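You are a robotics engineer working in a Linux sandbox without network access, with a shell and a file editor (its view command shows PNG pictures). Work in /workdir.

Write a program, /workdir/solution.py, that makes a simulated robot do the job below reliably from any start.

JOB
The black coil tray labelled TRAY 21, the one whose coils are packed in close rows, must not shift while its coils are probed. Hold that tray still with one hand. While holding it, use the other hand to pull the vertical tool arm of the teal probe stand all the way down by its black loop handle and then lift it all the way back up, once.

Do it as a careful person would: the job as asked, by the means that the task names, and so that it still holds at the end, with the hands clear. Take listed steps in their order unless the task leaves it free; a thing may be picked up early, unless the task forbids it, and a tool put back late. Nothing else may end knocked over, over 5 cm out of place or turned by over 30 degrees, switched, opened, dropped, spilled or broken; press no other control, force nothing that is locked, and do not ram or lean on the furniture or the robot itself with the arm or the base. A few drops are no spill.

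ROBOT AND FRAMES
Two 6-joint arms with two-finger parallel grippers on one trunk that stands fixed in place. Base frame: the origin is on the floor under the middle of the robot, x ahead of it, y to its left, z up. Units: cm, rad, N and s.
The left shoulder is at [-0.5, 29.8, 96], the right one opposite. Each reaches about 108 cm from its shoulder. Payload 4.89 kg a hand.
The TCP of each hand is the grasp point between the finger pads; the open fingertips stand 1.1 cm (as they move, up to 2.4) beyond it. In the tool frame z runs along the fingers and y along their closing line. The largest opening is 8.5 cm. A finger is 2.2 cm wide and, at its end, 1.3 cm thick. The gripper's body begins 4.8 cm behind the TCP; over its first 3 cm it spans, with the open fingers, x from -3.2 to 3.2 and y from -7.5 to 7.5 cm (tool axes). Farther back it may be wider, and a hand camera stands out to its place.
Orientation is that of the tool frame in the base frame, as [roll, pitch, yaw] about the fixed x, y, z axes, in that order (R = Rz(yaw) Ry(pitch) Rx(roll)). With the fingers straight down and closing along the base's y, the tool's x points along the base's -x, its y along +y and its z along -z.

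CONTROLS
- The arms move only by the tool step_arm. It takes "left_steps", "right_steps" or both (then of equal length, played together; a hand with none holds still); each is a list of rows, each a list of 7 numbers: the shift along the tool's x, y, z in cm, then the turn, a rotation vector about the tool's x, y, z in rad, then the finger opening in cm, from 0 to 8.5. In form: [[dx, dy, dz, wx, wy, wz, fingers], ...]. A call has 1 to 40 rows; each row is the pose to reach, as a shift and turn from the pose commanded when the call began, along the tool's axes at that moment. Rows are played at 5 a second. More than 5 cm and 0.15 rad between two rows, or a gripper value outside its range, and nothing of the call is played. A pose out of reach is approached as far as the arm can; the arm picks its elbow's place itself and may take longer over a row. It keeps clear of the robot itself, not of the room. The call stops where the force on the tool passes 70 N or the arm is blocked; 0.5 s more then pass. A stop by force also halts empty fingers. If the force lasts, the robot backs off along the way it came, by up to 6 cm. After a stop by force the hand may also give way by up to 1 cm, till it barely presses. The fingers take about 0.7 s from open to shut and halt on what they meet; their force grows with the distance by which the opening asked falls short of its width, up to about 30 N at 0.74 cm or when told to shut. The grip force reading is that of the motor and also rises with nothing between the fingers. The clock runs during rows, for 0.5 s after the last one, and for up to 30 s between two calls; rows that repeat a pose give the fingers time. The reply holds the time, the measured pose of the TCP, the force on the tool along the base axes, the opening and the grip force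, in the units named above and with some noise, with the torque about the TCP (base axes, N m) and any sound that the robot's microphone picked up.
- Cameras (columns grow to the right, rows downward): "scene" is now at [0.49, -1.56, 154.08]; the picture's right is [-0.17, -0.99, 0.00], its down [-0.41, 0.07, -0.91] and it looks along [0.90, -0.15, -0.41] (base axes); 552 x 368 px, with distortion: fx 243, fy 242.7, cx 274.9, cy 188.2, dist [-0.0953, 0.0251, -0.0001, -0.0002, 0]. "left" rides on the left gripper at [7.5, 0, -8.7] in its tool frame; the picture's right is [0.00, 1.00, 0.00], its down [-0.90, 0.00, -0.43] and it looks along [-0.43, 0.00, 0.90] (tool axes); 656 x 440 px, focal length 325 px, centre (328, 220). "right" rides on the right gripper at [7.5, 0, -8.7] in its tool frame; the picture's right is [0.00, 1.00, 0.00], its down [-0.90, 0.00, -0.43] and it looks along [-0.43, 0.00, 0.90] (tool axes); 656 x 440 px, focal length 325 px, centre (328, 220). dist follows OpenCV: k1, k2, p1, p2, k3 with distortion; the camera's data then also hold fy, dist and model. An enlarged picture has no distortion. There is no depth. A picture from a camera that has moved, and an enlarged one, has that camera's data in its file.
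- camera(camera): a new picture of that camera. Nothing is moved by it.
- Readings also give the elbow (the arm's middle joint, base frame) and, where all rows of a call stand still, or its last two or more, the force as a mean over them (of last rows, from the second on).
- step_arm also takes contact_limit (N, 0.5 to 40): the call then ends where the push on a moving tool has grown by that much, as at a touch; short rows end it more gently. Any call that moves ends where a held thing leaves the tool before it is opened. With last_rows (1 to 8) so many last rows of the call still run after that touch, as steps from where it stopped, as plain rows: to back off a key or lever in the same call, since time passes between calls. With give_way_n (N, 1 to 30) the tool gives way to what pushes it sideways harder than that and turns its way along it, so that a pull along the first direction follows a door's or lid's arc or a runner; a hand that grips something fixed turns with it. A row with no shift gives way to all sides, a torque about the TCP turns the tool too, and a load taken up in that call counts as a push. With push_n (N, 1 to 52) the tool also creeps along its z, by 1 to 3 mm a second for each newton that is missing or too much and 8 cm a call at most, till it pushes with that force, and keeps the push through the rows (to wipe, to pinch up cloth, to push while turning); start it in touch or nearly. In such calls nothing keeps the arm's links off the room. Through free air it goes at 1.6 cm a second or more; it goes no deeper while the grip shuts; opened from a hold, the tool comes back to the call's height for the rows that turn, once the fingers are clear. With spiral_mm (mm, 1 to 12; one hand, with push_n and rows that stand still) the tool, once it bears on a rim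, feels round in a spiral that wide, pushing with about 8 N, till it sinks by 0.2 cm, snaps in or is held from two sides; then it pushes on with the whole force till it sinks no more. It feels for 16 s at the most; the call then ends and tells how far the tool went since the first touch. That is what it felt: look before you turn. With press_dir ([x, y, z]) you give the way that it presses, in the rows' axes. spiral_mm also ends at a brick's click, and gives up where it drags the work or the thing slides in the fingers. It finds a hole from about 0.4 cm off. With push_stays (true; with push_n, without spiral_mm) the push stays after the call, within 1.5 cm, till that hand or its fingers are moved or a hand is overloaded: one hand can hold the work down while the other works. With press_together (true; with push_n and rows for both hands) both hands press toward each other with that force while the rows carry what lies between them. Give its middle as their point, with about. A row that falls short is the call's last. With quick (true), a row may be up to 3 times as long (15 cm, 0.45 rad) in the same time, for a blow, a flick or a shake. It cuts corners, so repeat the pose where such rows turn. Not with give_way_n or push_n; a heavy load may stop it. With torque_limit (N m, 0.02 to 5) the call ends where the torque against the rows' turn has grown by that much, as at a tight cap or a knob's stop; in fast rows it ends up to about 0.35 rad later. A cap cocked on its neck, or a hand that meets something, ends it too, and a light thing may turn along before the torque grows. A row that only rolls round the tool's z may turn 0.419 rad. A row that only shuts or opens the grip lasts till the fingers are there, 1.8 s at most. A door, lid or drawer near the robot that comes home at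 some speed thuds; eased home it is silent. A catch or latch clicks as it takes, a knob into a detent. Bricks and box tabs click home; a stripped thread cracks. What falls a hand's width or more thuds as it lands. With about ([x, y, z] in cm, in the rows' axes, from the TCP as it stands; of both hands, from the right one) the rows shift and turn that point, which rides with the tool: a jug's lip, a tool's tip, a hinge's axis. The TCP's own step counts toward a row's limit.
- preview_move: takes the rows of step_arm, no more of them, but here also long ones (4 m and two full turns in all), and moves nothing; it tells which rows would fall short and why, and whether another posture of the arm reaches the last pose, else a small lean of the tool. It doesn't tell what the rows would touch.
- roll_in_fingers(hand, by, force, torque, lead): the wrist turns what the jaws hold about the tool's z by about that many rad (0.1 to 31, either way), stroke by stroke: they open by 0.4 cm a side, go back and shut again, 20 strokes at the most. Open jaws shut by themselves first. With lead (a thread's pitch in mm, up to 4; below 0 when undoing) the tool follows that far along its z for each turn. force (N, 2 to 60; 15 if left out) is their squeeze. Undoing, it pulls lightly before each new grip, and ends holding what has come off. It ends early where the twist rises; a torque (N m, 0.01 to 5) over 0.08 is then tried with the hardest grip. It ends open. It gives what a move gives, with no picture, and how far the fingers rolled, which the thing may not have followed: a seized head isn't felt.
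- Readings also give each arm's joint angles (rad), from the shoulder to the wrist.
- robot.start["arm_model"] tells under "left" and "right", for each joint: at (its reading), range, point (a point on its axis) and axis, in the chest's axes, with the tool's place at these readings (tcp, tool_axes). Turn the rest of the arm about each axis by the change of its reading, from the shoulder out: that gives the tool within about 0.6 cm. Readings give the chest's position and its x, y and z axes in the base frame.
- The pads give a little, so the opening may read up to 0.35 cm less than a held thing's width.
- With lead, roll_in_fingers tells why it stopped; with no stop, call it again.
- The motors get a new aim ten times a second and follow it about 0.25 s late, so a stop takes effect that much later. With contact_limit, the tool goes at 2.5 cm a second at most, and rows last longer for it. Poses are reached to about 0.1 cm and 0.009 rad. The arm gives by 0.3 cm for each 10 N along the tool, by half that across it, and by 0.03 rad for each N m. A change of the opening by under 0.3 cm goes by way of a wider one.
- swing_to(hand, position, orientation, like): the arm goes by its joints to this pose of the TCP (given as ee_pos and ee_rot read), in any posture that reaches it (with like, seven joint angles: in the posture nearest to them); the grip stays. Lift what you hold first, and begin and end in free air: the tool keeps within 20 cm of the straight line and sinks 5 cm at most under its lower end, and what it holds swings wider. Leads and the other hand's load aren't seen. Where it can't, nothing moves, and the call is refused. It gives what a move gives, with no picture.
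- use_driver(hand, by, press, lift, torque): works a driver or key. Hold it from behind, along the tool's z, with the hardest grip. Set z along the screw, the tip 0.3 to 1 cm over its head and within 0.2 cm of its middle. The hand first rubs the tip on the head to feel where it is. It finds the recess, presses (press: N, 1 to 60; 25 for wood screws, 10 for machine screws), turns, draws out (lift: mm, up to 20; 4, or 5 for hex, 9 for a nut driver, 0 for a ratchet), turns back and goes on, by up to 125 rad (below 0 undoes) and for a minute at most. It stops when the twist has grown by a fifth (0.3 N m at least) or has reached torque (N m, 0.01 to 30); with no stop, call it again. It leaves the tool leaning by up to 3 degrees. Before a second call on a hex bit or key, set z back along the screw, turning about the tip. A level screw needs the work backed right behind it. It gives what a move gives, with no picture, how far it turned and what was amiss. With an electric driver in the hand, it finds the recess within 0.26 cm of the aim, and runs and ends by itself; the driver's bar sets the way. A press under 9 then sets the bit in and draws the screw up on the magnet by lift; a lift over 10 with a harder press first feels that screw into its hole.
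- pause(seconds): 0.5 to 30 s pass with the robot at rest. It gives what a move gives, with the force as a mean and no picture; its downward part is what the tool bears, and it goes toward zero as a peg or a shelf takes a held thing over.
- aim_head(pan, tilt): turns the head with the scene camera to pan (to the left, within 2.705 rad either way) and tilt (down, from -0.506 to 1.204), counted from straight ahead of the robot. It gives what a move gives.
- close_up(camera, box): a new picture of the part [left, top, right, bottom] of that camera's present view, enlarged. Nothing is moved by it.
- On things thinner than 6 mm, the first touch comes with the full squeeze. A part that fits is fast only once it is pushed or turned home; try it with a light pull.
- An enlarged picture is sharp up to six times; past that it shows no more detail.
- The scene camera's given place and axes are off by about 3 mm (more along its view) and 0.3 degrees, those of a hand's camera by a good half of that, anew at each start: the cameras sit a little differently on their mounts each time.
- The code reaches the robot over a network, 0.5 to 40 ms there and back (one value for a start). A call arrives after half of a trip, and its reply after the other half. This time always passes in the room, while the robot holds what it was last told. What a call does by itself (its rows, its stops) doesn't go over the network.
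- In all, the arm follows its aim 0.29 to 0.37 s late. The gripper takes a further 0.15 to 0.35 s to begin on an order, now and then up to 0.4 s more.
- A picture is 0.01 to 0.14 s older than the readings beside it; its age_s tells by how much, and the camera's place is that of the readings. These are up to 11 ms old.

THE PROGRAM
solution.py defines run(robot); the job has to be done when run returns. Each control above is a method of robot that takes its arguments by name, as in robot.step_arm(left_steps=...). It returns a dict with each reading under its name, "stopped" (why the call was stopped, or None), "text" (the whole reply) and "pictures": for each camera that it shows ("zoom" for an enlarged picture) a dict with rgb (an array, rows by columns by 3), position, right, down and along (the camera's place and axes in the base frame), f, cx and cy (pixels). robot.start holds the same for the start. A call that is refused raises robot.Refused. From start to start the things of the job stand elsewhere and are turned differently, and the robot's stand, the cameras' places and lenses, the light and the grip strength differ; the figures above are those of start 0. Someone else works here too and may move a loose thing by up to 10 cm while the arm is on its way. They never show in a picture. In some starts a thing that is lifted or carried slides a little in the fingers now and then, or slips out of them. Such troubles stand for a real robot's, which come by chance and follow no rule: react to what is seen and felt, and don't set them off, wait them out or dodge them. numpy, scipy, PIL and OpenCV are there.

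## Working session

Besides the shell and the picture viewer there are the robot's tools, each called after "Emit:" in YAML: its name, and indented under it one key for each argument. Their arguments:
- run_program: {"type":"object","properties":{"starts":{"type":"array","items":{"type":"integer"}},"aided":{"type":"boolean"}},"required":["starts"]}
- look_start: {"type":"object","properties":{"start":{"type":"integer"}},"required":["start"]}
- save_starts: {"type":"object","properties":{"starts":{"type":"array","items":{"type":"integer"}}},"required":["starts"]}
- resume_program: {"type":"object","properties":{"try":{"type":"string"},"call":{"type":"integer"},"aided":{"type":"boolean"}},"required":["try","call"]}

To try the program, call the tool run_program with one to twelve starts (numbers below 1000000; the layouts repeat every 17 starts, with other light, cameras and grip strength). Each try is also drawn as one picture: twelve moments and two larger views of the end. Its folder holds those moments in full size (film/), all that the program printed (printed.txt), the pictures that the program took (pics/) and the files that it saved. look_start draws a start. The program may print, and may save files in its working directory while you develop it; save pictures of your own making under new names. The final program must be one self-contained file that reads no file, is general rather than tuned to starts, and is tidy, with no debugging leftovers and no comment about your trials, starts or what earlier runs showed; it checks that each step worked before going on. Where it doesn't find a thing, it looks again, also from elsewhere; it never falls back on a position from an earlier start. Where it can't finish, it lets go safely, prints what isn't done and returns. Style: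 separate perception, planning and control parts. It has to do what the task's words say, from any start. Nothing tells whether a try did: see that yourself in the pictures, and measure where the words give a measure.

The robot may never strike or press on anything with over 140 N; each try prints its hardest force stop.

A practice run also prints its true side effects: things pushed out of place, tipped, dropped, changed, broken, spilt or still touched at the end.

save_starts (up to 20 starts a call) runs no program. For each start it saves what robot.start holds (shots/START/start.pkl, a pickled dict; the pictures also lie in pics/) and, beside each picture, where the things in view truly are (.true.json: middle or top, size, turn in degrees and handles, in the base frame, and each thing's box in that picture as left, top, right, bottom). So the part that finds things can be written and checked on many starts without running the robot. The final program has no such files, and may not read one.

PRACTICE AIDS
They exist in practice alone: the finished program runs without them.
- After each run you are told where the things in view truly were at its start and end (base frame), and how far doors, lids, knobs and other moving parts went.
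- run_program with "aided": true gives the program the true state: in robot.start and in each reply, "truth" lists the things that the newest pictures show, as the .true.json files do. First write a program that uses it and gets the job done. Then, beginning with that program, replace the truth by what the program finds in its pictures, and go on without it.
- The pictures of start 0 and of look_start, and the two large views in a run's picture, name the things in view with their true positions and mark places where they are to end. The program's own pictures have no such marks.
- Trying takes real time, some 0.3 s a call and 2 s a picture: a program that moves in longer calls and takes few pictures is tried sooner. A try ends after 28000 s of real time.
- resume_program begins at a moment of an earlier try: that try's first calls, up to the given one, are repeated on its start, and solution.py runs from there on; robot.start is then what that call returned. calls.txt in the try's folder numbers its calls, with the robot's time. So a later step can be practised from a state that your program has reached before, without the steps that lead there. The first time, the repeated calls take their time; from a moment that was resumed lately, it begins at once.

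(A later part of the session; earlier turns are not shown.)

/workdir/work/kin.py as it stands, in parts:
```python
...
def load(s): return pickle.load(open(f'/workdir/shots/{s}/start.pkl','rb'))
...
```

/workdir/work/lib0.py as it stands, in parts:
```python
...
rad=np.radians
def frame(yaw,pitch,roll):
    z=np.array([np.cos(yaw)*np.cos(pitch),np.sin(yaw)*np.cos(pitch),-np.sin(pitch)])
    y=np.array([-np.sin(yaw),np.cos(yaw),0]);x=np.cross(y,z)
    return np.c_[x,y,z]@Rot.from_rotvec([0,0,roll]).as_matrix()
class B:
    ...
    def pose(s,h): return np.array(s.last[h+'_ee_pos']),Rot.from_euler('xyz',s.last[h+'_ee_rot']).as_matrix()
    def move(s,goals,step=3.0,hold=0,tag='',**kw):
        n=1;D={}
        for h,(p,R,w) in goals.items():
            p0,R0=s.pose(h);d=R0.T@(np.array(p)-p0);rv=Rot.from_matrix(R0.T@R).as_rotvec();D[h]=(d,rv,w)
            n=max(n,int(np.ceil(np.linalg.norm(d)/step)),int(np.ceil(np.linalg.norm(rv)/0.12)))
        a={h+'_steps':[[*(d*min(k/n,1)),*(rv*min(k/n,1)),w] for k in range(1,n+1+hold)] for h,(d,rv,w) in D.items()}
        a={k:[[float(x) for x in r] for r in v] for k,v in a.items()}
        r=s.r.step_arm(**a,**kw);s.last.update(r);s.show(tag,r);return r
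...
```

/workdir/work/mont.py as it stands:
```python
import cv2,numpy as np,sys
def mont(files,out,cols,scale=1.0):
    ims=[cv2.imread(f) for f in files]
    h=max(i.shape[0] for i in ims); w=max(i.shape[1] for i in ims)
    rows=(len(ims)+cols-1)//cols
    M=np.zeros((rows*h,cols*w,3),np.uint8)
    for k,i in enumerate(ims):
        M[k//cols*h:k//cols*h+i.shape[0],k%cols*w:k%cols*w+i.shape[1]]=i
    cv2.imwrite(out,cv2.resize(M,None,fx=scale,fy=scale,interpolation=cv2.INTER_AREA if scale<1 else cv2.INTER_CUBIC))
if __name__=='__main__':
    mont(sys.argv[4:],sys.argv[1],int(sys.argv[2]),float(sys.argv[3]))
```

View /workdir/runs/004_start9/film.png

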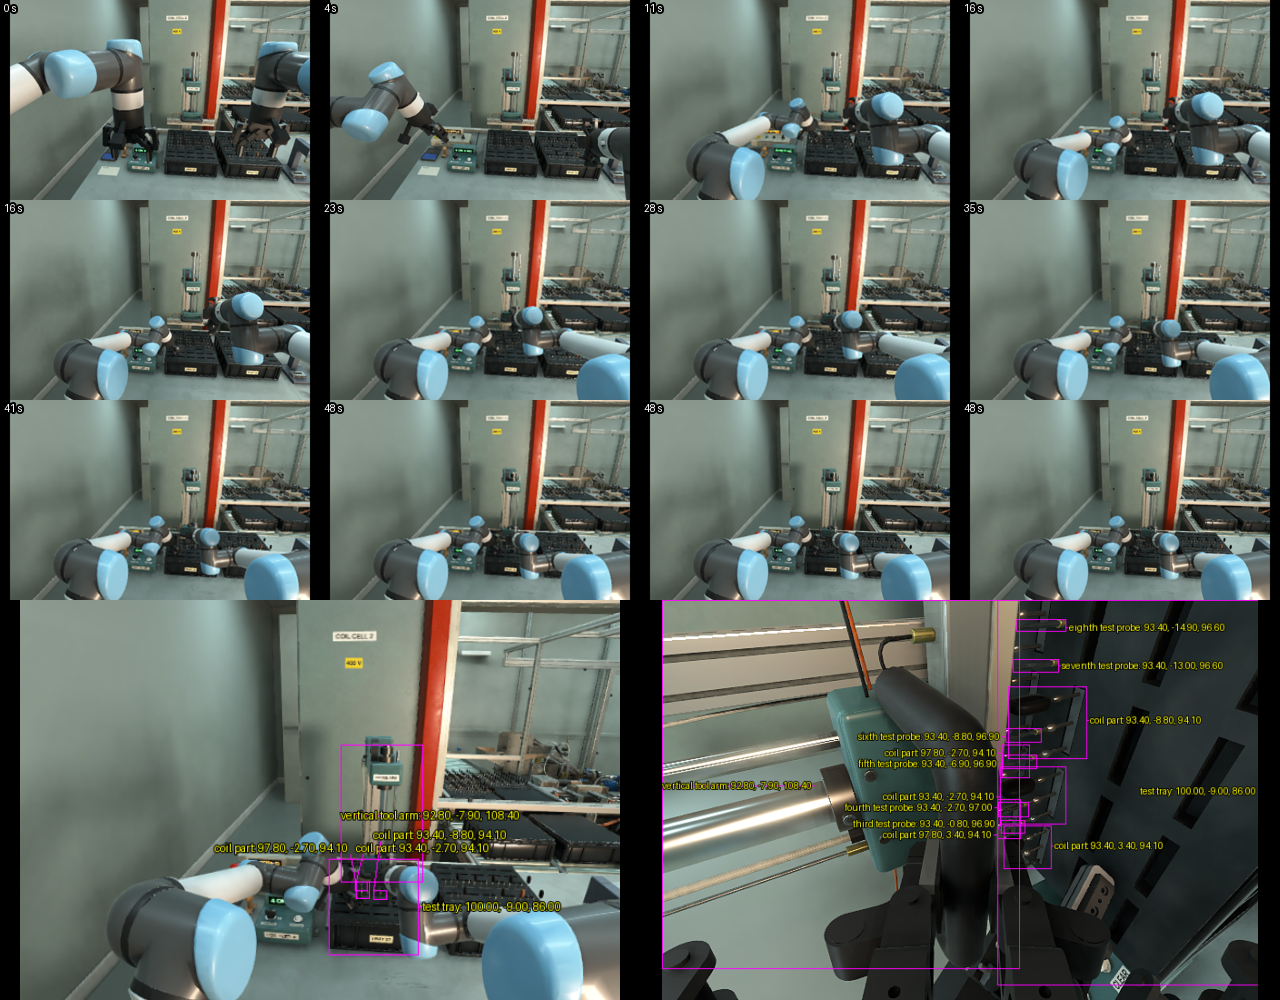

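```bash
cd /workdir; P=runs/004_start9/pics; python3 work/mont.py work/a.png 3 1 $P/002_scene.png $P/003_left.png $P/004_right.png $P/006_right.png $P/009_left.png $P/014_left.png $P/017_right.png $P/019_right.png $P/045_left.png
```

```text
(no output)
```

View /workdir/work/a.png

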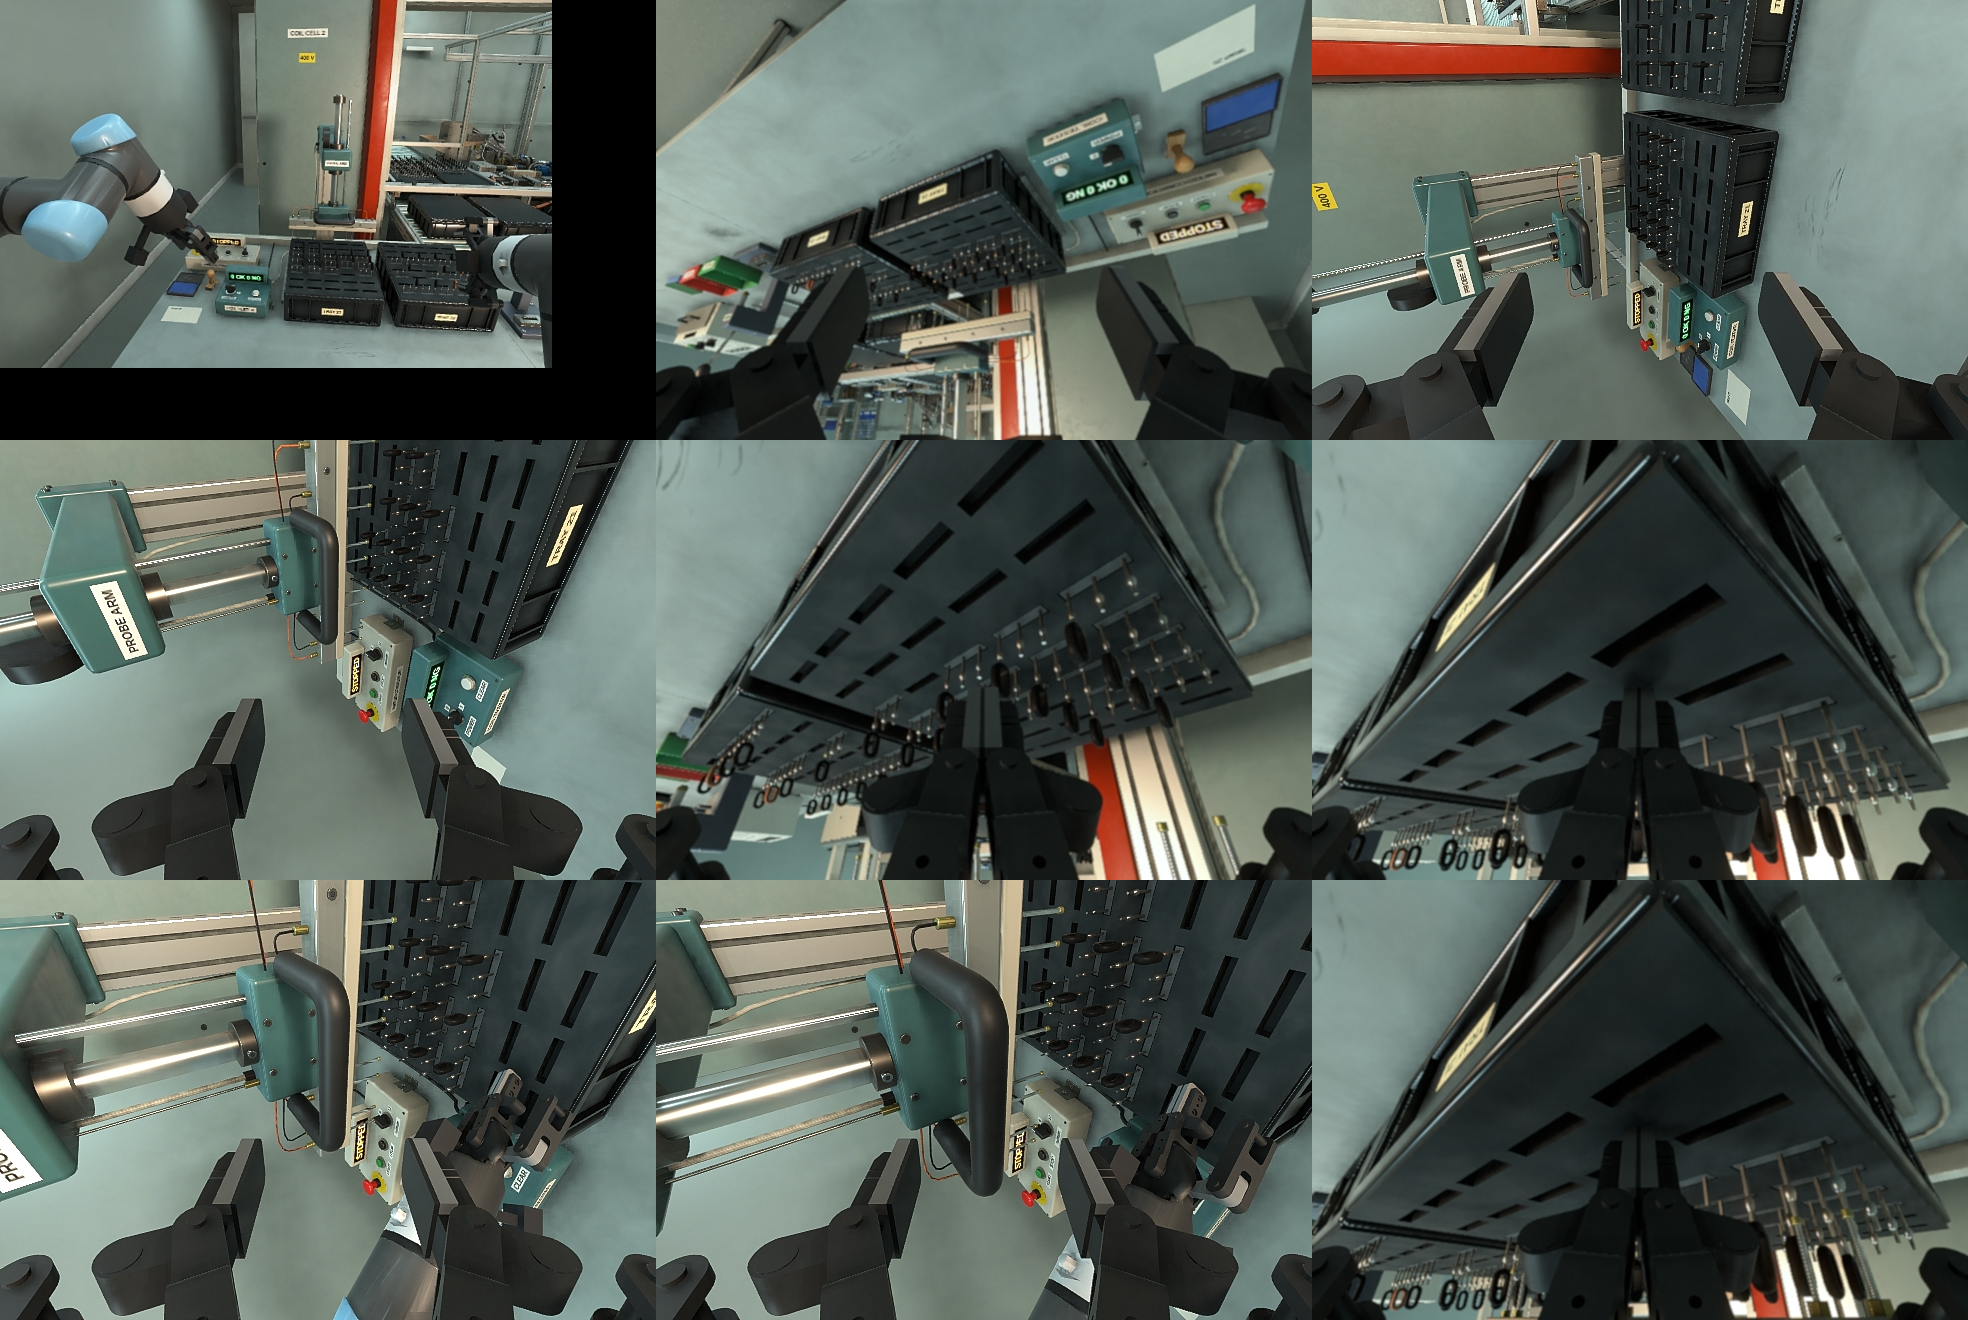

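```bash
cd /workdir; cat work/lib0.py > solution.py; cat >> solution.py <<'E'
import pickle
def proj(c,P):
    d=np.array(P)-c['position'];x=d@c['right']/(d@c['along']);y=d@c['down']/(d@c['along'])
    if 'dist' in c:
        k=c['dist'];r2=x*x+y*y;s=1+k[0]*r2+k[1]*r2*r2;x*=s;y*=s
    return np.array([c['cx']+c['f']*x,c['cy']+c.get('fy',c['f'])*y])
def run(robot):
    b=B(robot);out={}
    T={t['name']:t for t in robot.start['truth']}
    H=np.array(T['vertical tool arm']['handles'][0]);C=np.array(T['test tray']['centre']);yaw=(rad(T['test tray']['yaw'])+np.pi)%np.pi-np.pi/2
    out['truth']=(H,C,yaw)
    u=np.array([np.cos(yaw),np.sin(yaw),0]);v=np.array([-np.sin(yaw),np.cos(yaw),0]);Z=np.array([0,0,1.])
    P=C-13.7*u+10*v+6*Z
    def cam(n,name):
        out[name]=robot.camera(camera=n)['pictures'][n];return out[name]
    def zoom(n,c,P,half,name):
        p=proj(c,P);h=half*c['f']/np.linalg.norm(P-c['position']);H_,W_=c['rgb'].shape[:2]
        box=[max(0,p[0]-h),max(0,p[1]-h*2/3),min(W_,p[0]+h),min(H_,p[1]+h*2/3)]
        out[name]=robot.close_up(camera=n,box=[int(x) for x in box])['pictures']['zoom']
    RL=frame(rad(-45),rad(60),0);RR=frame(0,rad(30),rad(-90))@Rot.from_rotvec([0,rad(-12),0]).as_matrix()
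    r=b.move({'left':([42,30,127],frame(rad(-30),rad(60),0),8.5),'right':([42,-34,127],frame(0,rad(30),rad(-90)),8.5)},tag='ready')
    robot.aim_head(pan=-0.1,tilt=0.5)
    c=cam('scene','scene')
    zoom('scene',c,H+[0,0,10],22,'s_stand');zoom('scene',c,C-19*u,25,'s_tray');zoom('scene',c,C-19*u,12,'s_label')
    cam('right','r_ready')
    b.move({'right':(H-26*RR[:,2],RR,8.5)},tag='r26');c=cam('right','r26')
    zoom('right',c,H+[3,0,0],14,'r26_handle');zoom('right',c,H+[3,0,19],10,'r26_label')
    b.move({'right':(H-12*RR[:,2],RR,8.5)},tag='r12');c=cam('right','r12')
    zoom('right',c,H+[3,0,0],14,'r12_handle')
    R2=frame(rad(-10),rad(50),rad(-90))
    b.move({'right':(C-19*u+[-18,-3,32],R2,8.5)},tag='rtray');c=cam('right','rtray')
    zoom('right',c,C-19*u,8,'rtray_label');zoom('right',c,C-14*u+6*Z,26,'rtray_top')
    pickle.dump(out,open('data.pkl','wb'))
E
```

```text
(no output)
```

Emit:
run_program:
  starts: [9,6,14]
  aided: true

```text
start 9: the program ran to its end; ended at 12 s after 18 calls; force stops 0; side effects: none; picture: runs/005_start9/film.png
truly, at the start (base frame, cm): test tray middle [100.0, -9.0, 86.0], turned -90.0 degrees; vertical tool arm middle [92.8, -7.9, 119.8], slid to 0.0 (shut 0.0, open 11.4)
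truly, at the end (base frame, cm): test tray middle [100.0, -9.0, 86.0], turned -90.0 degrees; vertical tool arm middle [92.8, -7.9, 119.8], slid to 0.0 (shut 0.0, open 11.4); seventh test probe middle [93.4, -13.0, 108.0], slid to -0.0 (shut 0.0, open 0.6); eighth test probe middle [93.4, -14.9, 108.0], slid to -0.0 (shut 0.0, open 0.6); sixth test probe middle [93.4, -8.8, 108.0], slid to -0.0 (shut 0.0, open 0.6); fifth test probe middle [93.4, -6.9, 108.0], slid to -0.0 (shut 0.0, open 0.6); ninth test probe middle [93.4, -19.1, 108.0], slid to -0.0 (shut 0.0, open 0.6); tenth test probe middle [93.4, -21.0, 108.0], slid to -0.0 (shut 0.0, open 0.6); fourth test probe middle [93.4, -2.7, 108.0], slid to -0.0 (shut 0.0, open 0.6); third test probe middle [93.4, -0.8, 108.0], slid to -0.0 (shut 0.0, open 0.6); second test probe middle [93.4, 3.4, 108.0], slid to -0.0 (shut 0.0, open 0.6); first test probe middle [93.4, 5.3, 108.0], slid to -0.0 (shut 0.0, open 0.6); coil part middle [93.4, -8.8, 94.1], turned -90.0 degrees; coil part middle [93.4, -2.8, 94.1], turned -90.0 degrees; coil part middle [93.4, -21.0, 94.1], turned -90.0 degrees; coil part middle [93.4, 3.4, 94.1], turned -90.0 degrees
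truly, parts that move: vertical tool arm slides from 0 (shut) to 114 (open) mm: 0 at the start, 0 to 0 on the way, 0 at the end; seventh test probe slides from 0 (shut) to 6 (open) mm: -0 at the start, -0 to -0 on the way, -0 at the end; eighth test probe slides from 0 (shut) to 6 (open) mm: -0 at the start, -0 to -0 on the way, -0 at the end; sixth test probe slides from 0 (shut) to 6 (open) mm: -0 at the start, -0 to -0 on the way, -0 at the end; ninth test probe slides from 0 (shut) to 6 (open) mm: -0 at the start, -0 to -0 on the way, -0 at the end; fifth test probe slides from 0 (shut) to 6 (open) mm: -0 at the start, -0 to -0 on the way, -0 at the end; fourth test probe slides from 0 (shut) to 6 (open) mm: -0 at the start, -0 to -0 on the way, -0 at the end; third test probe slides from 0 (shut) to 6 (open) mm: -0 at the start, -0 to -0 on the way, -0 at the end
ready t 3.9 stopped None []
    left [42.03, 29.93, 127.0] [3.136, 0.525, 2.618] F [0.3, -0.3, -0.2] T [0.0, 0.0, -0.01] w 8.5 0.0
    right [41.93, -33.94, 127.01] [-2.095, -0.003, -1.569] F [-0.4, 0.2, 0.0] T [0.02, 0.0, 0.04] w 8.51 0.0
    now 0.0
r26 t 8.1 stopped None []
    left [41.99, 29.96, 127.03] [3.136, 0.524, 2.618] F [0.3, -0.4, 0.2] T [0.02, 0.02, -0.01] w 8.5 0.0
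    right [63.64, -13.33, 128.76] [-2.082, 0.105, -1.392] F [0.2, -0.2, 0.2] T [0.01, 0.0, -0.01] w 8.51 0.1
    now 0.0
r12 t 9.9 stopped None []
    left [41.99, 29.97, 127.03] [3.136, 0.524, 2.618] F [-0.4, 0.1, 0.6] T [0.04, 0.0, 0.01] w 8.5 0.1
    right [75.37, -10.17, 121.84] [-2.086, 0.105, -1.384] F [-1.3, 0.4, 0.9] T [0.03, 0.01, 0.0] w 8.51 0.0
    now 0.0
    now -0.0
    now -0.0
    now -0.0
    now -0.0
    now -0.0
    now -0.0
    now -0.0
    now -0.0
    now -0.0
rtray t 11.7 stopped None []
    left [42.0, 29.95, 127.02] [3.136, 0.524, 2.618] F [0.3, 0.1, 0.4] T [0.0, -0.01, -0.01] w 8.5 0.2
    right [62.93, -12.14, 118.05] [-2.442, 0.002, -1.749] F [-0.3, 0.0, 0.3] T [0.01, -0.02, -0.02] w 8.51 0.1
    now 0.0
    now -0.0
    now -0.0
    now -0.0
    now -0.0
    now -0.0
    now -0.0
    now -0.0
    now -0.0

start 6: the program ran to its end; ended at 11 s after 18 calls; force stops 0; side effects: none; picture: runs/005_start6/film.png
truly, at the start (base frame, cm): test tray middle [87.0, -14.9, 86.0], turned 88.0 degrees; vertical tool arm middle [87.8, -12.9, 119.8], slid to 0.0 (shut 0.0, open 11.4)
truly, at the end (base frame, cm): test tray middle [87.0, -14.9, 86.0], turned 88.0 degrees; vertical tool arm middle [87.8, -12.9, 119.8], slid to 0.0 (shut 0.0, open 11.4); coil part middle [80.2, -21.0, 94.1], turned 88.0 degrees; seventh test probe middle [88.4, -17.9, 108.0], slid to -0.0 (shut 0.0, open 0.6); eighth test probe middle [88.4, -19.9, 108.0], slid to -0.0 (shut 0.0, open 0.6); sixth test probe middle [88.4, -13.8, 108.0], slid to -0.0 (shut 0.0, open 0.6); coil part middle [80.1, -27.1, 94.1], turned 88.0 degrees; fifth test probe middle [88.4, -11.8, 108.0], slid to -0.0 (shut 0.0, open 0.6); ninth test probe middle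 [88.4, -24.0, 108.0], slid to -0.0 (shut 0.0, open 0.6); tenth test probe middle [88.4, -26.0, 108.0], slid to -0.0 (shut 0.0, open 0.6); fourth test probe middle [88.4, -7.7, 108.0], slid to -0.0 (shut 0.0, open 0.6); third test probe middle [88.4, -5.7, 108.0], slid to -0.0 (shut 0.0, open 0.6); coil part middle [84.6, -21.2, 94.1], turned 88.0 degrees; coil part middle [84.8, -15.0, 94.1], turned 88.0 degrees; coil part middle [84.5, -27.2, 94.1], turned 89.0 degrees; coil part middle [85.0, -9.0, 94.1], turned 89.0 degrees
truly, parts that move: vertical tool arm slides from 0 (shut) to 114 (open) mm: 0 at the start, 0 to 0 on the way, 0 at the end; seventh test probe slides from 0 (shut) to 6 (open) mm: -0 at the start, -0 to -0 on the way, -0 at the end; eighth test probe slides from 0 (shut) to 6 (open) mm: -0 at the start, -0 to -0 on the way, -0 at the end; sixth test probe slides from 0 (shut) to 6 (open) mm: -0 at the start, -0 to -0 on the way, -0 at the end; ninth test probe slides from 0 (shut) to 6 (open) mm: -0 at the start, -0 to -0 on the way, -0 at the end; fifth test probe slides from 0 (shut) to 6 (open) mm: -0 at the start, -0 to -0 on the way, -0 at the end; fourth test probe slides from 0 (shut) to 6 (open) mm: -0 at the start, -0 to -0 on the way, -0 at the end; third test probe slides from 0 (shut) to 6 (open) mm: -0 at the start, -0 to -0 on the way, -0 at the end
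ready t 3.9 stopped None []
    left [42.02, 30.01, 127.07] [-3.142, 0.524, 2.62] F [-0.3, 0.6, 0.0] T [0.02, -0.04, 0.0] w 8.52 0.0
    right [42.0, -34.01, 126.98] [-2.091, -0.002, -1.572] F [0.3, 0.5, -0.3] T [-0.02, -0.04, -0.01] w 8.5 0.0
    now 0.0
r26 t 7.5 stopped None []
    left [42.02, 30.03, 127.06] [3.141, 0.522, 2.622] F [-0.7, 0.2, -0.2] T [0.0, 0.02, -0.01] w 8.52 0.0
    right [58.44, -18.07, 128.63] [-2.086, 0.103, -1.388] F [-0.2, -0.3, -0.5] T [-0.01, -0.01, -0.01] w 8.5 0.1
    now 0.0
r12 t 9.2 stopped None []
    left [42.02, 30.04, 127.07] [3.141, 0.522, 2.622] F [-0.8, 0.0, 0.5] T [-0.01, -0.02, -0.01] w 8.52 0.0
    right [70.48, -15.43, 121.95] [-2.086, 0.105, -1.388] F [0.5, -0.5, 0.0] T [-0.04, -0.01, 0.01] w 8.5 0.0
    now 0.0
    now -0.0
    now -0.0
    now -0.0
    now -0.0
    now -0.0
    now -0.0
    now -0.0
    now -0.0
    now -0.0
rtray t 11.3 stopped None []
    left [42.02, 30.02, 127.06] [3.141, 0.522, 2.622] F [-0.5, -0.8, -0.1] T [-0.02, 0.0, 0.0] w 8.52 0.1
    right [50.09, -17.26, 117.96] [-2.44, 0.005, -1.747] F [0.7, -0.1, 0.2] T [-0.02, -0.03, -0.02] w 8.5 0.0
    now 0.0
    now -0.0
    now -0.0
    now -0.0
    now -0.0
    now -0.0
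    now -0.0
    now -0.0
    now -0.0

start 14: the program ran to its end; ended at 12 s after 18 calls; force stops 0; side effects: none; picture: runs/005_start14/film.png
truly, at the start (base frame, cm): test tray middle [100.0, -4.0, 86.0], turned -90.0 degrees; vertical tool arm middle [92.8, -2.9, 119.8], slid to 0.0 (shut 0.0, open 11.4)
truly, at the end (base frame, cm): test tray middle [100.0, -4.0, 86.0], turned -90.0 degrees; vertical tool arm middle [92.8, -2.9, 119.8], slid to 0.0 (shut 0.0, open 11.4); seventh test probe middle [93.4, -8.0, 108.0], slid to -0.0 (shut 0.0, open 0.6); eighth test probe middle [93.4, -9.9, 108.0], slid to -0.0 (shut 0.0, open 0.6); sixth test probe middle [93.4, -3.8, 108.0], slid to -0.0 (shut 0.0, open 0.6); fifth test probe middle [93.4, -1.9, 108.0], slid to -0.0 (shut 0.0, open 0.6); ninth test probe middle [93.4, -14.1, 108.0], slid to -0.0 (shut 0.0, open 0.6); tenth test probe middle [93.4, -16.0, 108.0], slid to -0.0 (shut 0.0, open 0.6); fourth test probe middle [93.4, 2.3, 108.0], slid to -0.0 (shut 0.0, open 0.6); third test probe middle [93.4, 4.2, 108.0], slid to -0.0 (shut 0.0, open 0.6); second test probe middle [93.4, 8.4, 108.0], slid to -0.0 (shut 0.0, open 0.6); first test probe middle [93.4, 10.3, 108.0], slid to -0.0 (shut 0.0, open 0.6); coil part middle [93.4, -3.8, 94.1], turned -90.0 degrees; coil part middle [84.8, -28.8, 94.1], turned -90.0 degrees; coil part middle [93.4, 2.2, 94.1], turned -90.0 degrees; coil part middle [93.4, -16.0, 94.1], turned -90.0 degrees
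truly, parts that move: vertical tool arm slides from 0 (shut) to 114 (open) mm: 0 at the start, 0 to 0 on the way, 0 at the end; seventh test probe slides from 0 (shut) to 6 (open) mm: -0 at the start, -0 to -0 on the way, -0 at the end; eighth test probe slides from 0 (shut) to 6 (open) mm: -0 at the start, -0 to -0 on the way, -0 at the end; sixth test probe slides from 0 (shut) to 6 (open) mm: -0 at the start, -0 to -0 on the way, -0 at the end; ninth test probe slides from 0 (shut) to 6 (open) mm: -0 at the start, -0 to -0 on the way, -0 at the end; fifth test probe slides from 0 (shut) to 6 (open) mm: -0 at the start, -0 to -0 on the way, -0 at the end; fourth test probe slides from 0 (shut) to 6 (open) mm: -0 at the start, -0 to -0 on the way, -0 at the end; third test probe slides from 0 (shut) to 6 (open) mm: -0 at the start, -0 to -0 on the way, -0 at the end
ready t 3.9 stopped None []
    left [42.01, 29.97, 127.02] [-3.141, 0.525, 2.618] F [0.2, 0.0, 0.7] T [-0.02, 0.01, 0.02] w 8.52 0.0
    right [42.02, -33.96, 127.09] [-2.095, -0.002, -1.571] F [-0.4, 0.2, -0.4] T [0.01, 0.03, 0.03] w 8.5 0.1
    now 0.0
r26 t 8.3 stopped None []
    left [42.02, 29.94, 127.03] [3.14, 0.523, 2.62] F [0.2, 0.2, 0.6] T [-0.01, -0.02, 0.01] w 8.52 0.1
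    right [63.69, -8.34, 128.68] [-2.08, 0.107, -1.391] F [0.3, 0.7, 0.0] T [0.0, 0.0, 0.03] w 8.5 0.1
    now 0.0
r12 t 10.1 stopped None []
    left [42.03, 29.94, 127.02] [3.14, 0.523, 2.62] F [0.5, 0.2, 0.3] T [0.02, -0.02, 0.01] w 8.52 0.1
    right [75.2, -5.08, 122.01] [-2.089, 0.104, -1.384] F [-0.2, 0.1, -0.1] T [-0.02, -0.03, -0.01] w 8.5 0.1
    now 0.0
    now -0.0
    now -0.0
    now -0.0
    now -0.0
    now -0.0
    now -0.0
    now -0.0
    now -0.0
    now -0.0
rtray t 11.8 stopped None []
    left [42.04, 29.93, 127.02] [3.142, 0.523, 2.62] F [0.5, -0.7, -0.8] T [-0.01, 0.03, -0.01] w 8.52 0.1
    right [63.0, -7.13, 117.85] [-2.437, 0.0, -1.749] F [-0.3, -0.1, 0.0] T [0.02, 0.01, 0.0] w 8.5 0.1
    now 0.0
    now -0.0
    now -0.0
    now -0.0
    now -0.0
    now -0.0
    now -0.0
    now -0.0
    now -0.0
```

```bash
cd /workdir; ls runs/005_start9; cat > work/ortho.py <<'E'
import numpy as np,cv2,pickle
def proj(c,P):
    d=np.array(P,float)-c['position'];z=d@c['along'];x=d@c['right']/z;y=d@c['down']/z
    if c.get('dist') is not None:
        k=c['dist'];r2=x*x+y*y;s=1+k[0]*r2+k[1]*r2*r2;x=x*s;y=y*s
    return np.stack([c['cx']+c['f']*x,c['cy']+c.get('fy',c['f'])*y],-1)
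def ortho(c,O,a,b,ra,rb,ppc,gam=1,grid=1):
    A=np.arange(ra[0],ra[1],1/ppc);Bb=np.arange(rb[0],rb[1],1/ppc)
    P=O+A[None,:,None]*np.array(a)+Bb[:,None,None]*np.array(b)
    uv=proj(c,P).astype(np.float32)-0.5
    im=cv2.remap(c['rgb'][...,::-1].copy(),uv[...,0],uv[...,1],cv2.INTER_CUBIC)
    im=(255*(im/255.)**gam).astype(np.uint8)
    for x in np.arange(np.ceil(ra[0]),ra[1],grid):
        X=int(round((x-ra[0])*ppc));cv2.line(im,(X,0),(X,8),(0,255,255),1);cv2.putText(im,'%g'%x,(X-6,20),0,0.35,(0,255,255))
    for y in np.arange(np.ceil(rb[0]),rb[1],grid):
        Y=int(round((y-rb[0])*ppc));cv2.line(im,(0,Y),(8,Y),(0,255,255),1);cv2.putText(im,'%g'%y,(10,Y+4),0,0.35,(0,255,255))
    return im
E
cat > work/o1.py <<'E'
import sys;sys.path.insert(0,'work')
from ortho import *
ims=[]
for s in (9,6):
    d=pickle.load(open(f'runs/005_start{s}/data.pkl','rb'));H,C,yaw=d['truth']
    u=np.array([np.cos(yaw),np.sin(yaw),0]);v=np.array([-np.sin(yaw),np.cos(yaw),0]);Z=np.array([0,0,1.])
    O=C-19.2*u+6*Z
    a=ortho(d['rtray_top'],O,-v,-u,(-18,18),(-18,3),25,0.5)
    b=ortho(d['rtray'],O,-v,-Z,(-18,18),(-2,14),25,0.5)
    c=ortho(d['s_tray'],O,-v,-Z,(-18,18),(-2,14),25,0.5)
    ims.append(np.vstack([a,b,c]))
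cv2.imwrite('work/a.png',np.hstack(ims))
E
python3 work/o1.py; python3 work/mont.py work/b.png 4 0.75 $(ls runs/005_start14/pics/*.png | tail -n +4)
```

```text
calls.txt
data.pkl
film
film.png
pics
printed.txt
solution.py
```

View /workdir/work/a.png

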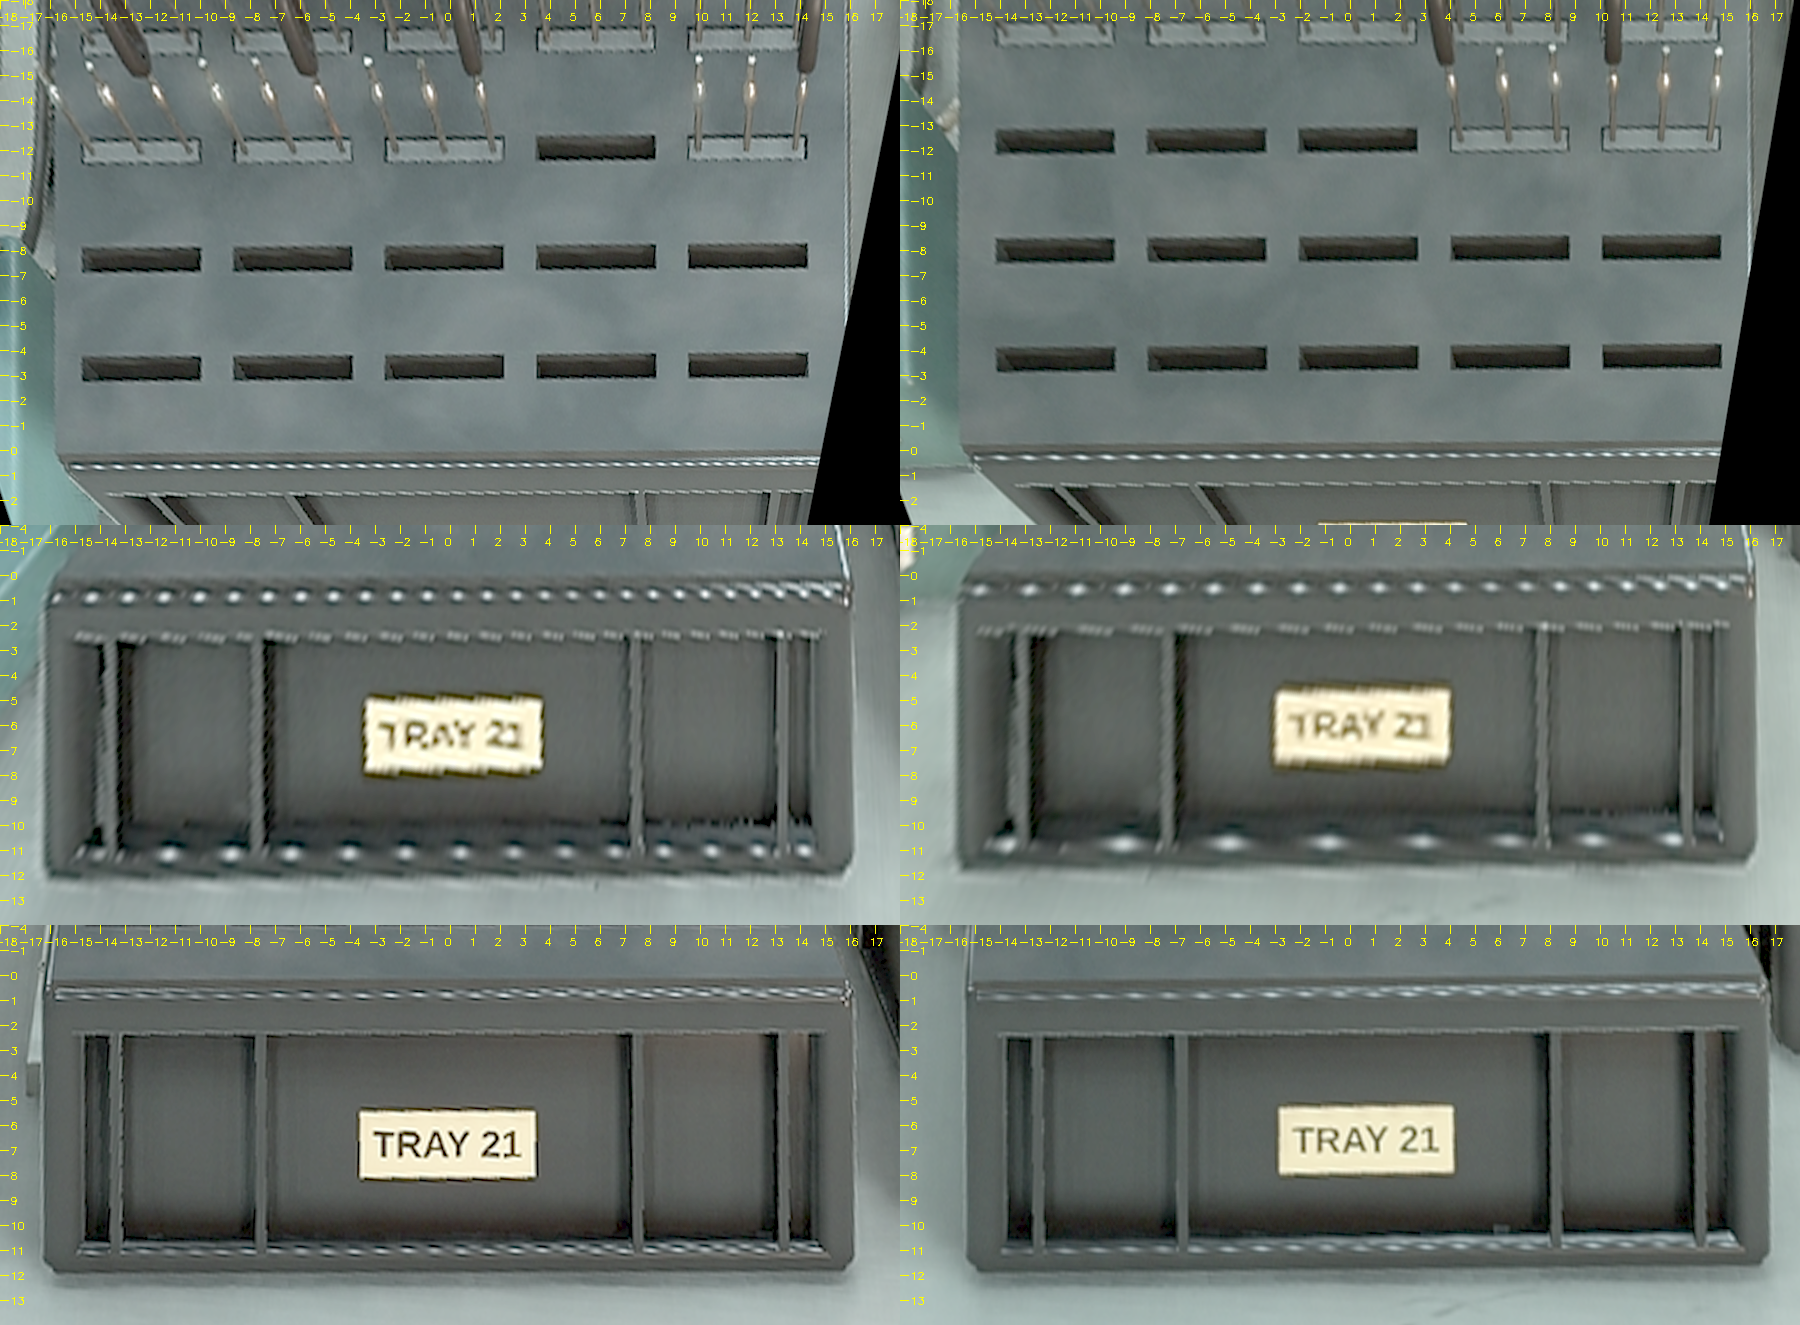

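View /workdir/work/b.png

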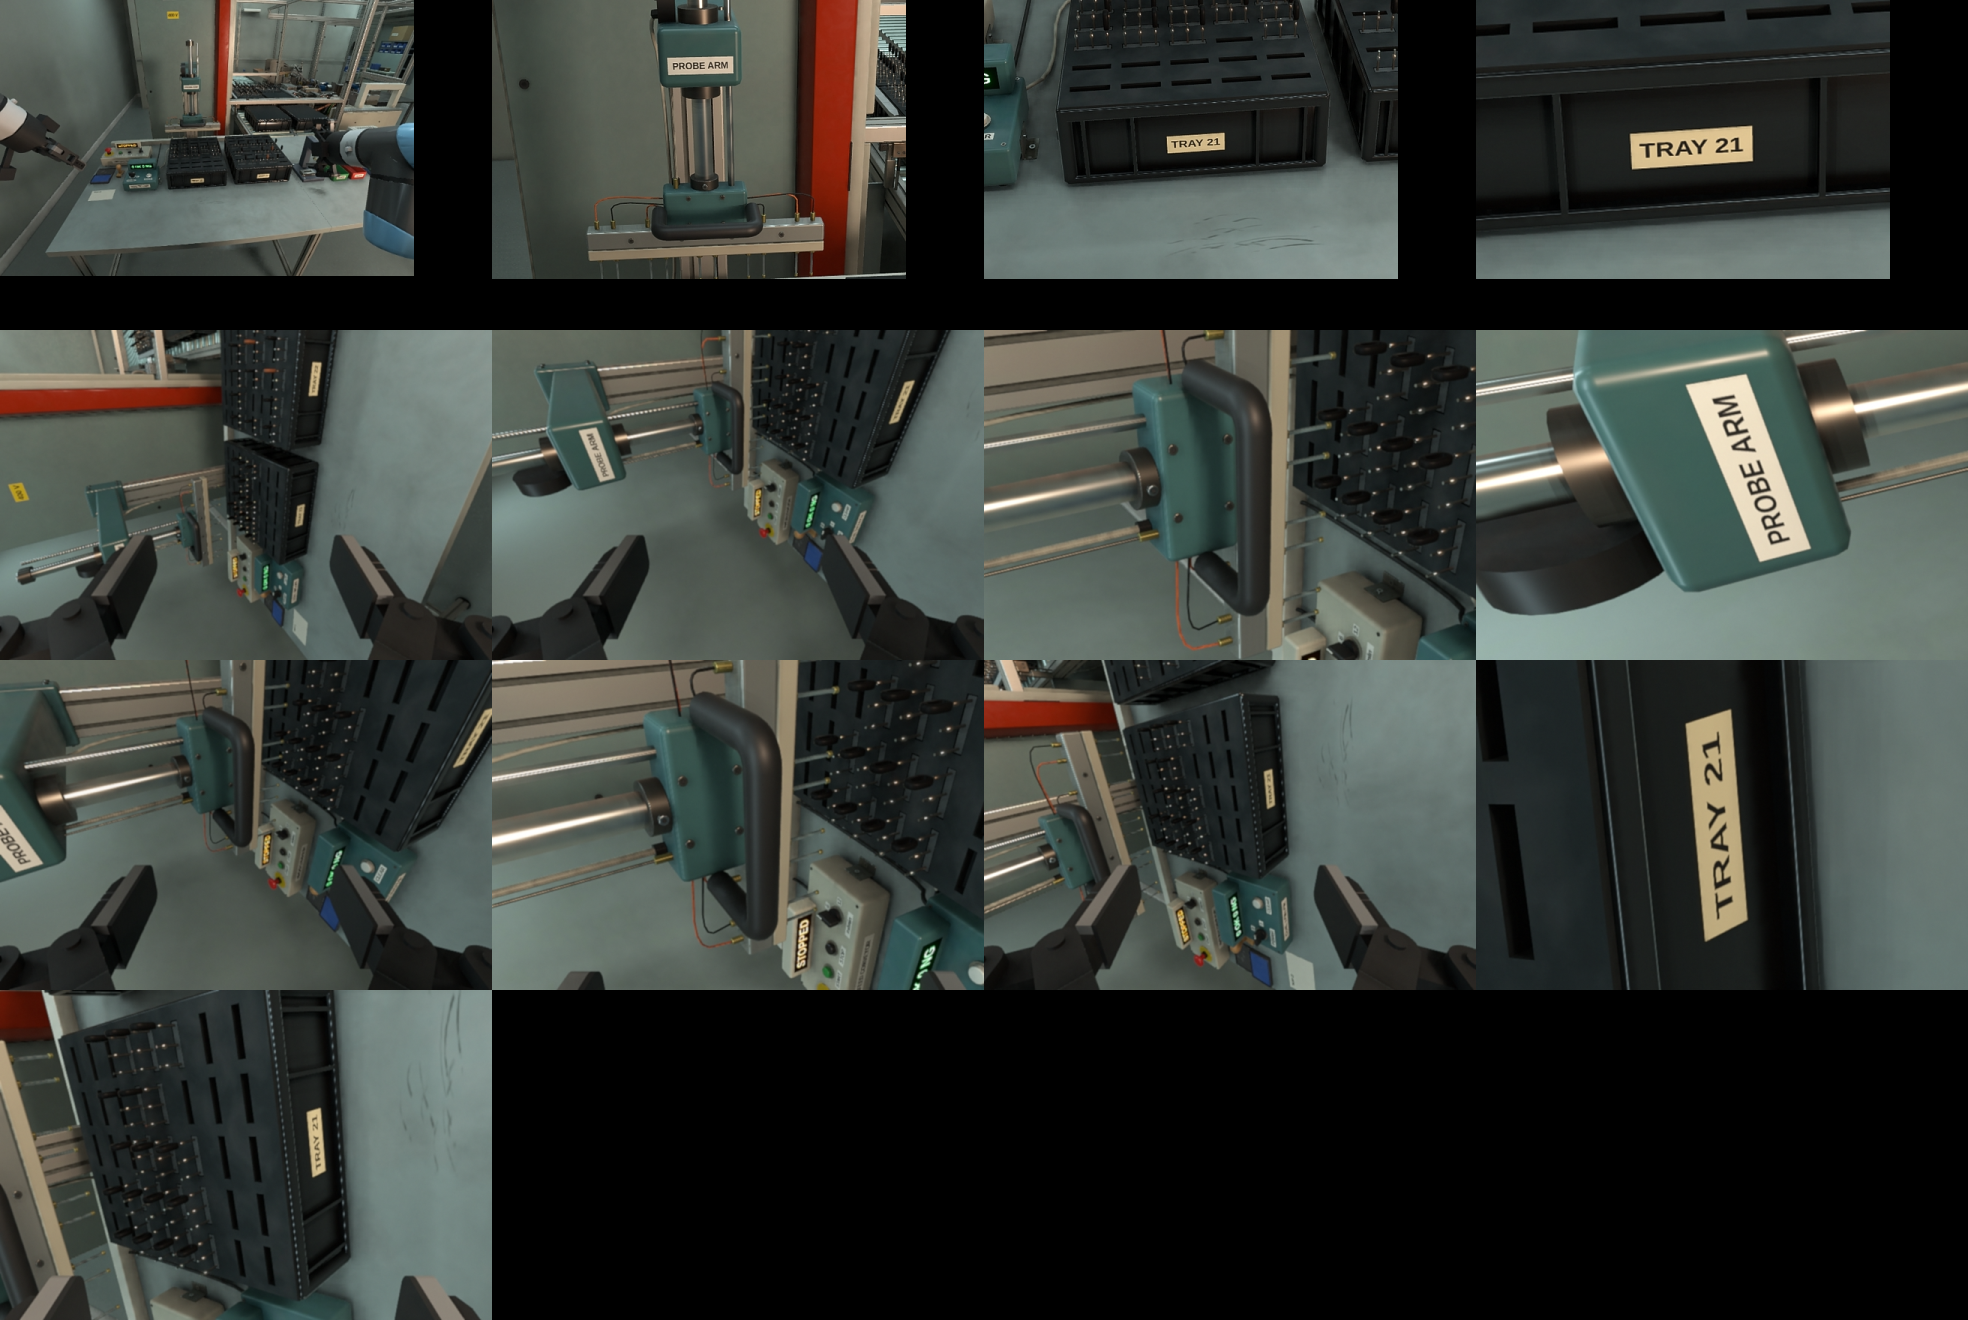

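```bash
cd /workdir; cat > work/m1.py <<'E'
import sys;sys.path.insert(0,'work')
from ortho import *
from scipy.ndimage import map_coordinates
from scipy.optimize import least_squares
np.set_printoptions(precision=2,suppress=True,linewidth=150)
def sample(img,uv): return map_coordinates(img,[uv[...,1]-.5,uv[...,0]-.5],order=1,mode='nearest')
def sharpen(red,q):
    lines=[];mid=q.mean(0);off=np.arange(-4,4.01,.25)
    for a,b in zip(q,np.roll(q,-1,0)):
        t=(b-a)/np.linalg.norm(b-a);n=np.array([t[1],-t[0]]);n*=np.sign(n@(a-mid))
        base=a+np.linspace(.12,.88,25)[:,None]*(b-a)
        prof=sample(red,base[:,None]+off[None,:,None]*n)
        drop=np.clip(prof[:,:-1]-prof[:,1:],0,None)**3+1e-9
        pts=base+((drop@(off[:-1]+.125))/drop.sum(1))[:,None]*n
        vx,vy,x,y=cv2.fitLine(pts.astype(np.float32),cv2.DIST_HUBER,0,.01,.01).ravel()
        lines.append(np.cross([x,y,1],[x+vx,y+vy,1]))
    c=np.cross(np.roll(lines,1,0),lines);return c[:,:2]/c[:,2:]
def quads(c):
    red=cv2.GaussianBlur(c['rgb'][...,0].astype(np.float32),(0,0),.8);out=[]
    for lv in np.linspace(.35,.85,6)*np.percentile(red,99.7):
        cs,_=cv2.findContours((red>lv).astype(np.uint8),cv2.RETR_LIST,cv2.CHAIN_APPROX_SIMPLE)
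        for k in cs:
            A=cv2.contourArea(k)
            if A<500: continue
            h=cv2.convexHull(k);p=cv2.approxPolyDP(h,.02*cv2.arcLength(h,True),True)
            if len(p)!=4 or A<.85*cv2.contourArea(h): continue
            q=p[:,0]+.5
            if any(np.linalg.norm(q.mean(0)-o.mean(0))<5 for o in out): continue
            out.append(sharpen(red,sharpen(red,q)))
    return out
def corners(pose,w,h):
    v=np.array([-np.sin(pose[3]),np.cos(pose[3]),0]);Z=np.array([0,0,1.])
    return pose[:3]+np.array([v*w/2+Z*h/2,-v*w/2+Z*h/2,-v*w/2-Z*h/2,v*w/2-Z*h/2])
if __name__=='__main__':
  for name,views,g,wh in (('stand',['s_stand','r26_label'],lambda H,C,y:H+[3,0,19],(7.6,2)),('tray',['s_label','rtray_label'],lambda H,C,y:C+[-18,0,0],(7,2.8))):
    for s in (9,6,14):
        d=pickle.load(open(f'runs/005_start{s}/data.pkl','rb'));H,C,yaw=d['truth']
        p0=np.r_[g(H,C,yaw),0];obs=[]
        for v in views:
            c=d[v];e=proj(c,corners(p0,*wh));qs=quads(c)
            q=min([np.roll(q[::o],k,0) for q in qs for k in range(4) for o in(1,-1)],key=lambda q:np.abs(q-q.mean(0)-e+e.mean(0)).sum()+.3*np.abs(q-e).sum());obs.append((c,q))
        def f(x): return np.concatenate([(proj(c,corners(x[:4],x[4],x[5]))-q).ravel() for c,q in obs])
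        r=least_squares(f,np.r_[p0,wh]);ref=H if name=='stand' else C
        Rz=np.array([[np.cos(yaw),np.sin(yaw),0],[-np.sin(yaw),np.cos(yaw),0],[0,0,1]]) if name=='tray' else np.eye(3)
        print(name,s,Rz@(r.x[:3]-ref),np.degrees(r.x[3]),r.x[4:],np.abs(r.fun).max())
        for c,q in obs:
            w,h=(7,2.8) if name=='tray' else (7.4,2.0)
            r=least_squares(lambda x:(proj(c,corners(x,w,h))-q).ravel(),p0);print('    mono',Rz@(r.x[:3]-ref),np.degrees(r.x[3]),np.abs(r.fun).max())
        c,q=obs[1];M=cv2.getPerspectiveTransform((q-.5).astype(np.float32),np.float32([[0,0],[700,0],[700,280],[0,280]])-.5)
        cv2.imwrite(f'work/lab_{name}{s}.png',cv2.warpPerspective(c['rgb'][...,::-1].copy(),M,(700,280)))
E
python3 work/m1.py;  python3 work/mont.py work/a.png 3 0.6 work/lab_*.png
```

```text
stand 9 [ 4.18  0.17 17.33] -0.0263861727496968 [7.06 1.82] 0.7768153001861151
    mono [ 8.84 -0.19 16.31] 0.6302223344681603 0.6099340489616196
    mono [ 6.9   1.39 17.42] 4.641957158400217 1.8334823610474018
stand 6 [ 3.37 -0.38 17.28] -1.776199057447695 [6.88 1.75] 1.7106281091371045
    mono [ 9.05 -1.19 15.83] 0.39792638782895223 0.5590457392589911
    mono [ 7.57  1.44 17.44] 5.402333483945298 0.9448341286711752
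stand 14 [ 3.14 -0.47 17.82] -1.377489169982885 [6.93 1.78] 4.490229607821007
    mono [ 9.45 -0.43 16.08] 0.1862700752999619 0.5288989588481599
    mono [ 6.82  1.14 18.05] 4.602820288324817 0.814805742360079
tray 9 [-18.66   0.07  -1.22] 0.2405284504611646 [7.02 2.63] 0.6410739769364966
    mono [-18.44   0.06  -1.39] 0.1594573243225455 1.702235662931571
    mono [-18.66   0.06  -1.23] 0.2727757964203242 1.858688590162103
tray 6 [-18.96  -0.4   -0.39] -1.6040560645380586 [6.87 2.59] 7.637158882923217
    mono [-18.12  -0.82  -1.68] -1.545309643529858 1.5627194051737092
    mono [-18.31  -0.1   -1.23] -1.707635076845636 1.7813745558115102
tray 14 [-18.31   0.02  -0.88] 0.073767344603153 [7.04 2.65] 9.41310973575375
    mono [-18.    -0.37  -1.52] -0.01778332536009347 1.675245540700331
    mono [-18.46   0.06  -0.5 ] -0.051605929007675494 1.8682023880109568
```

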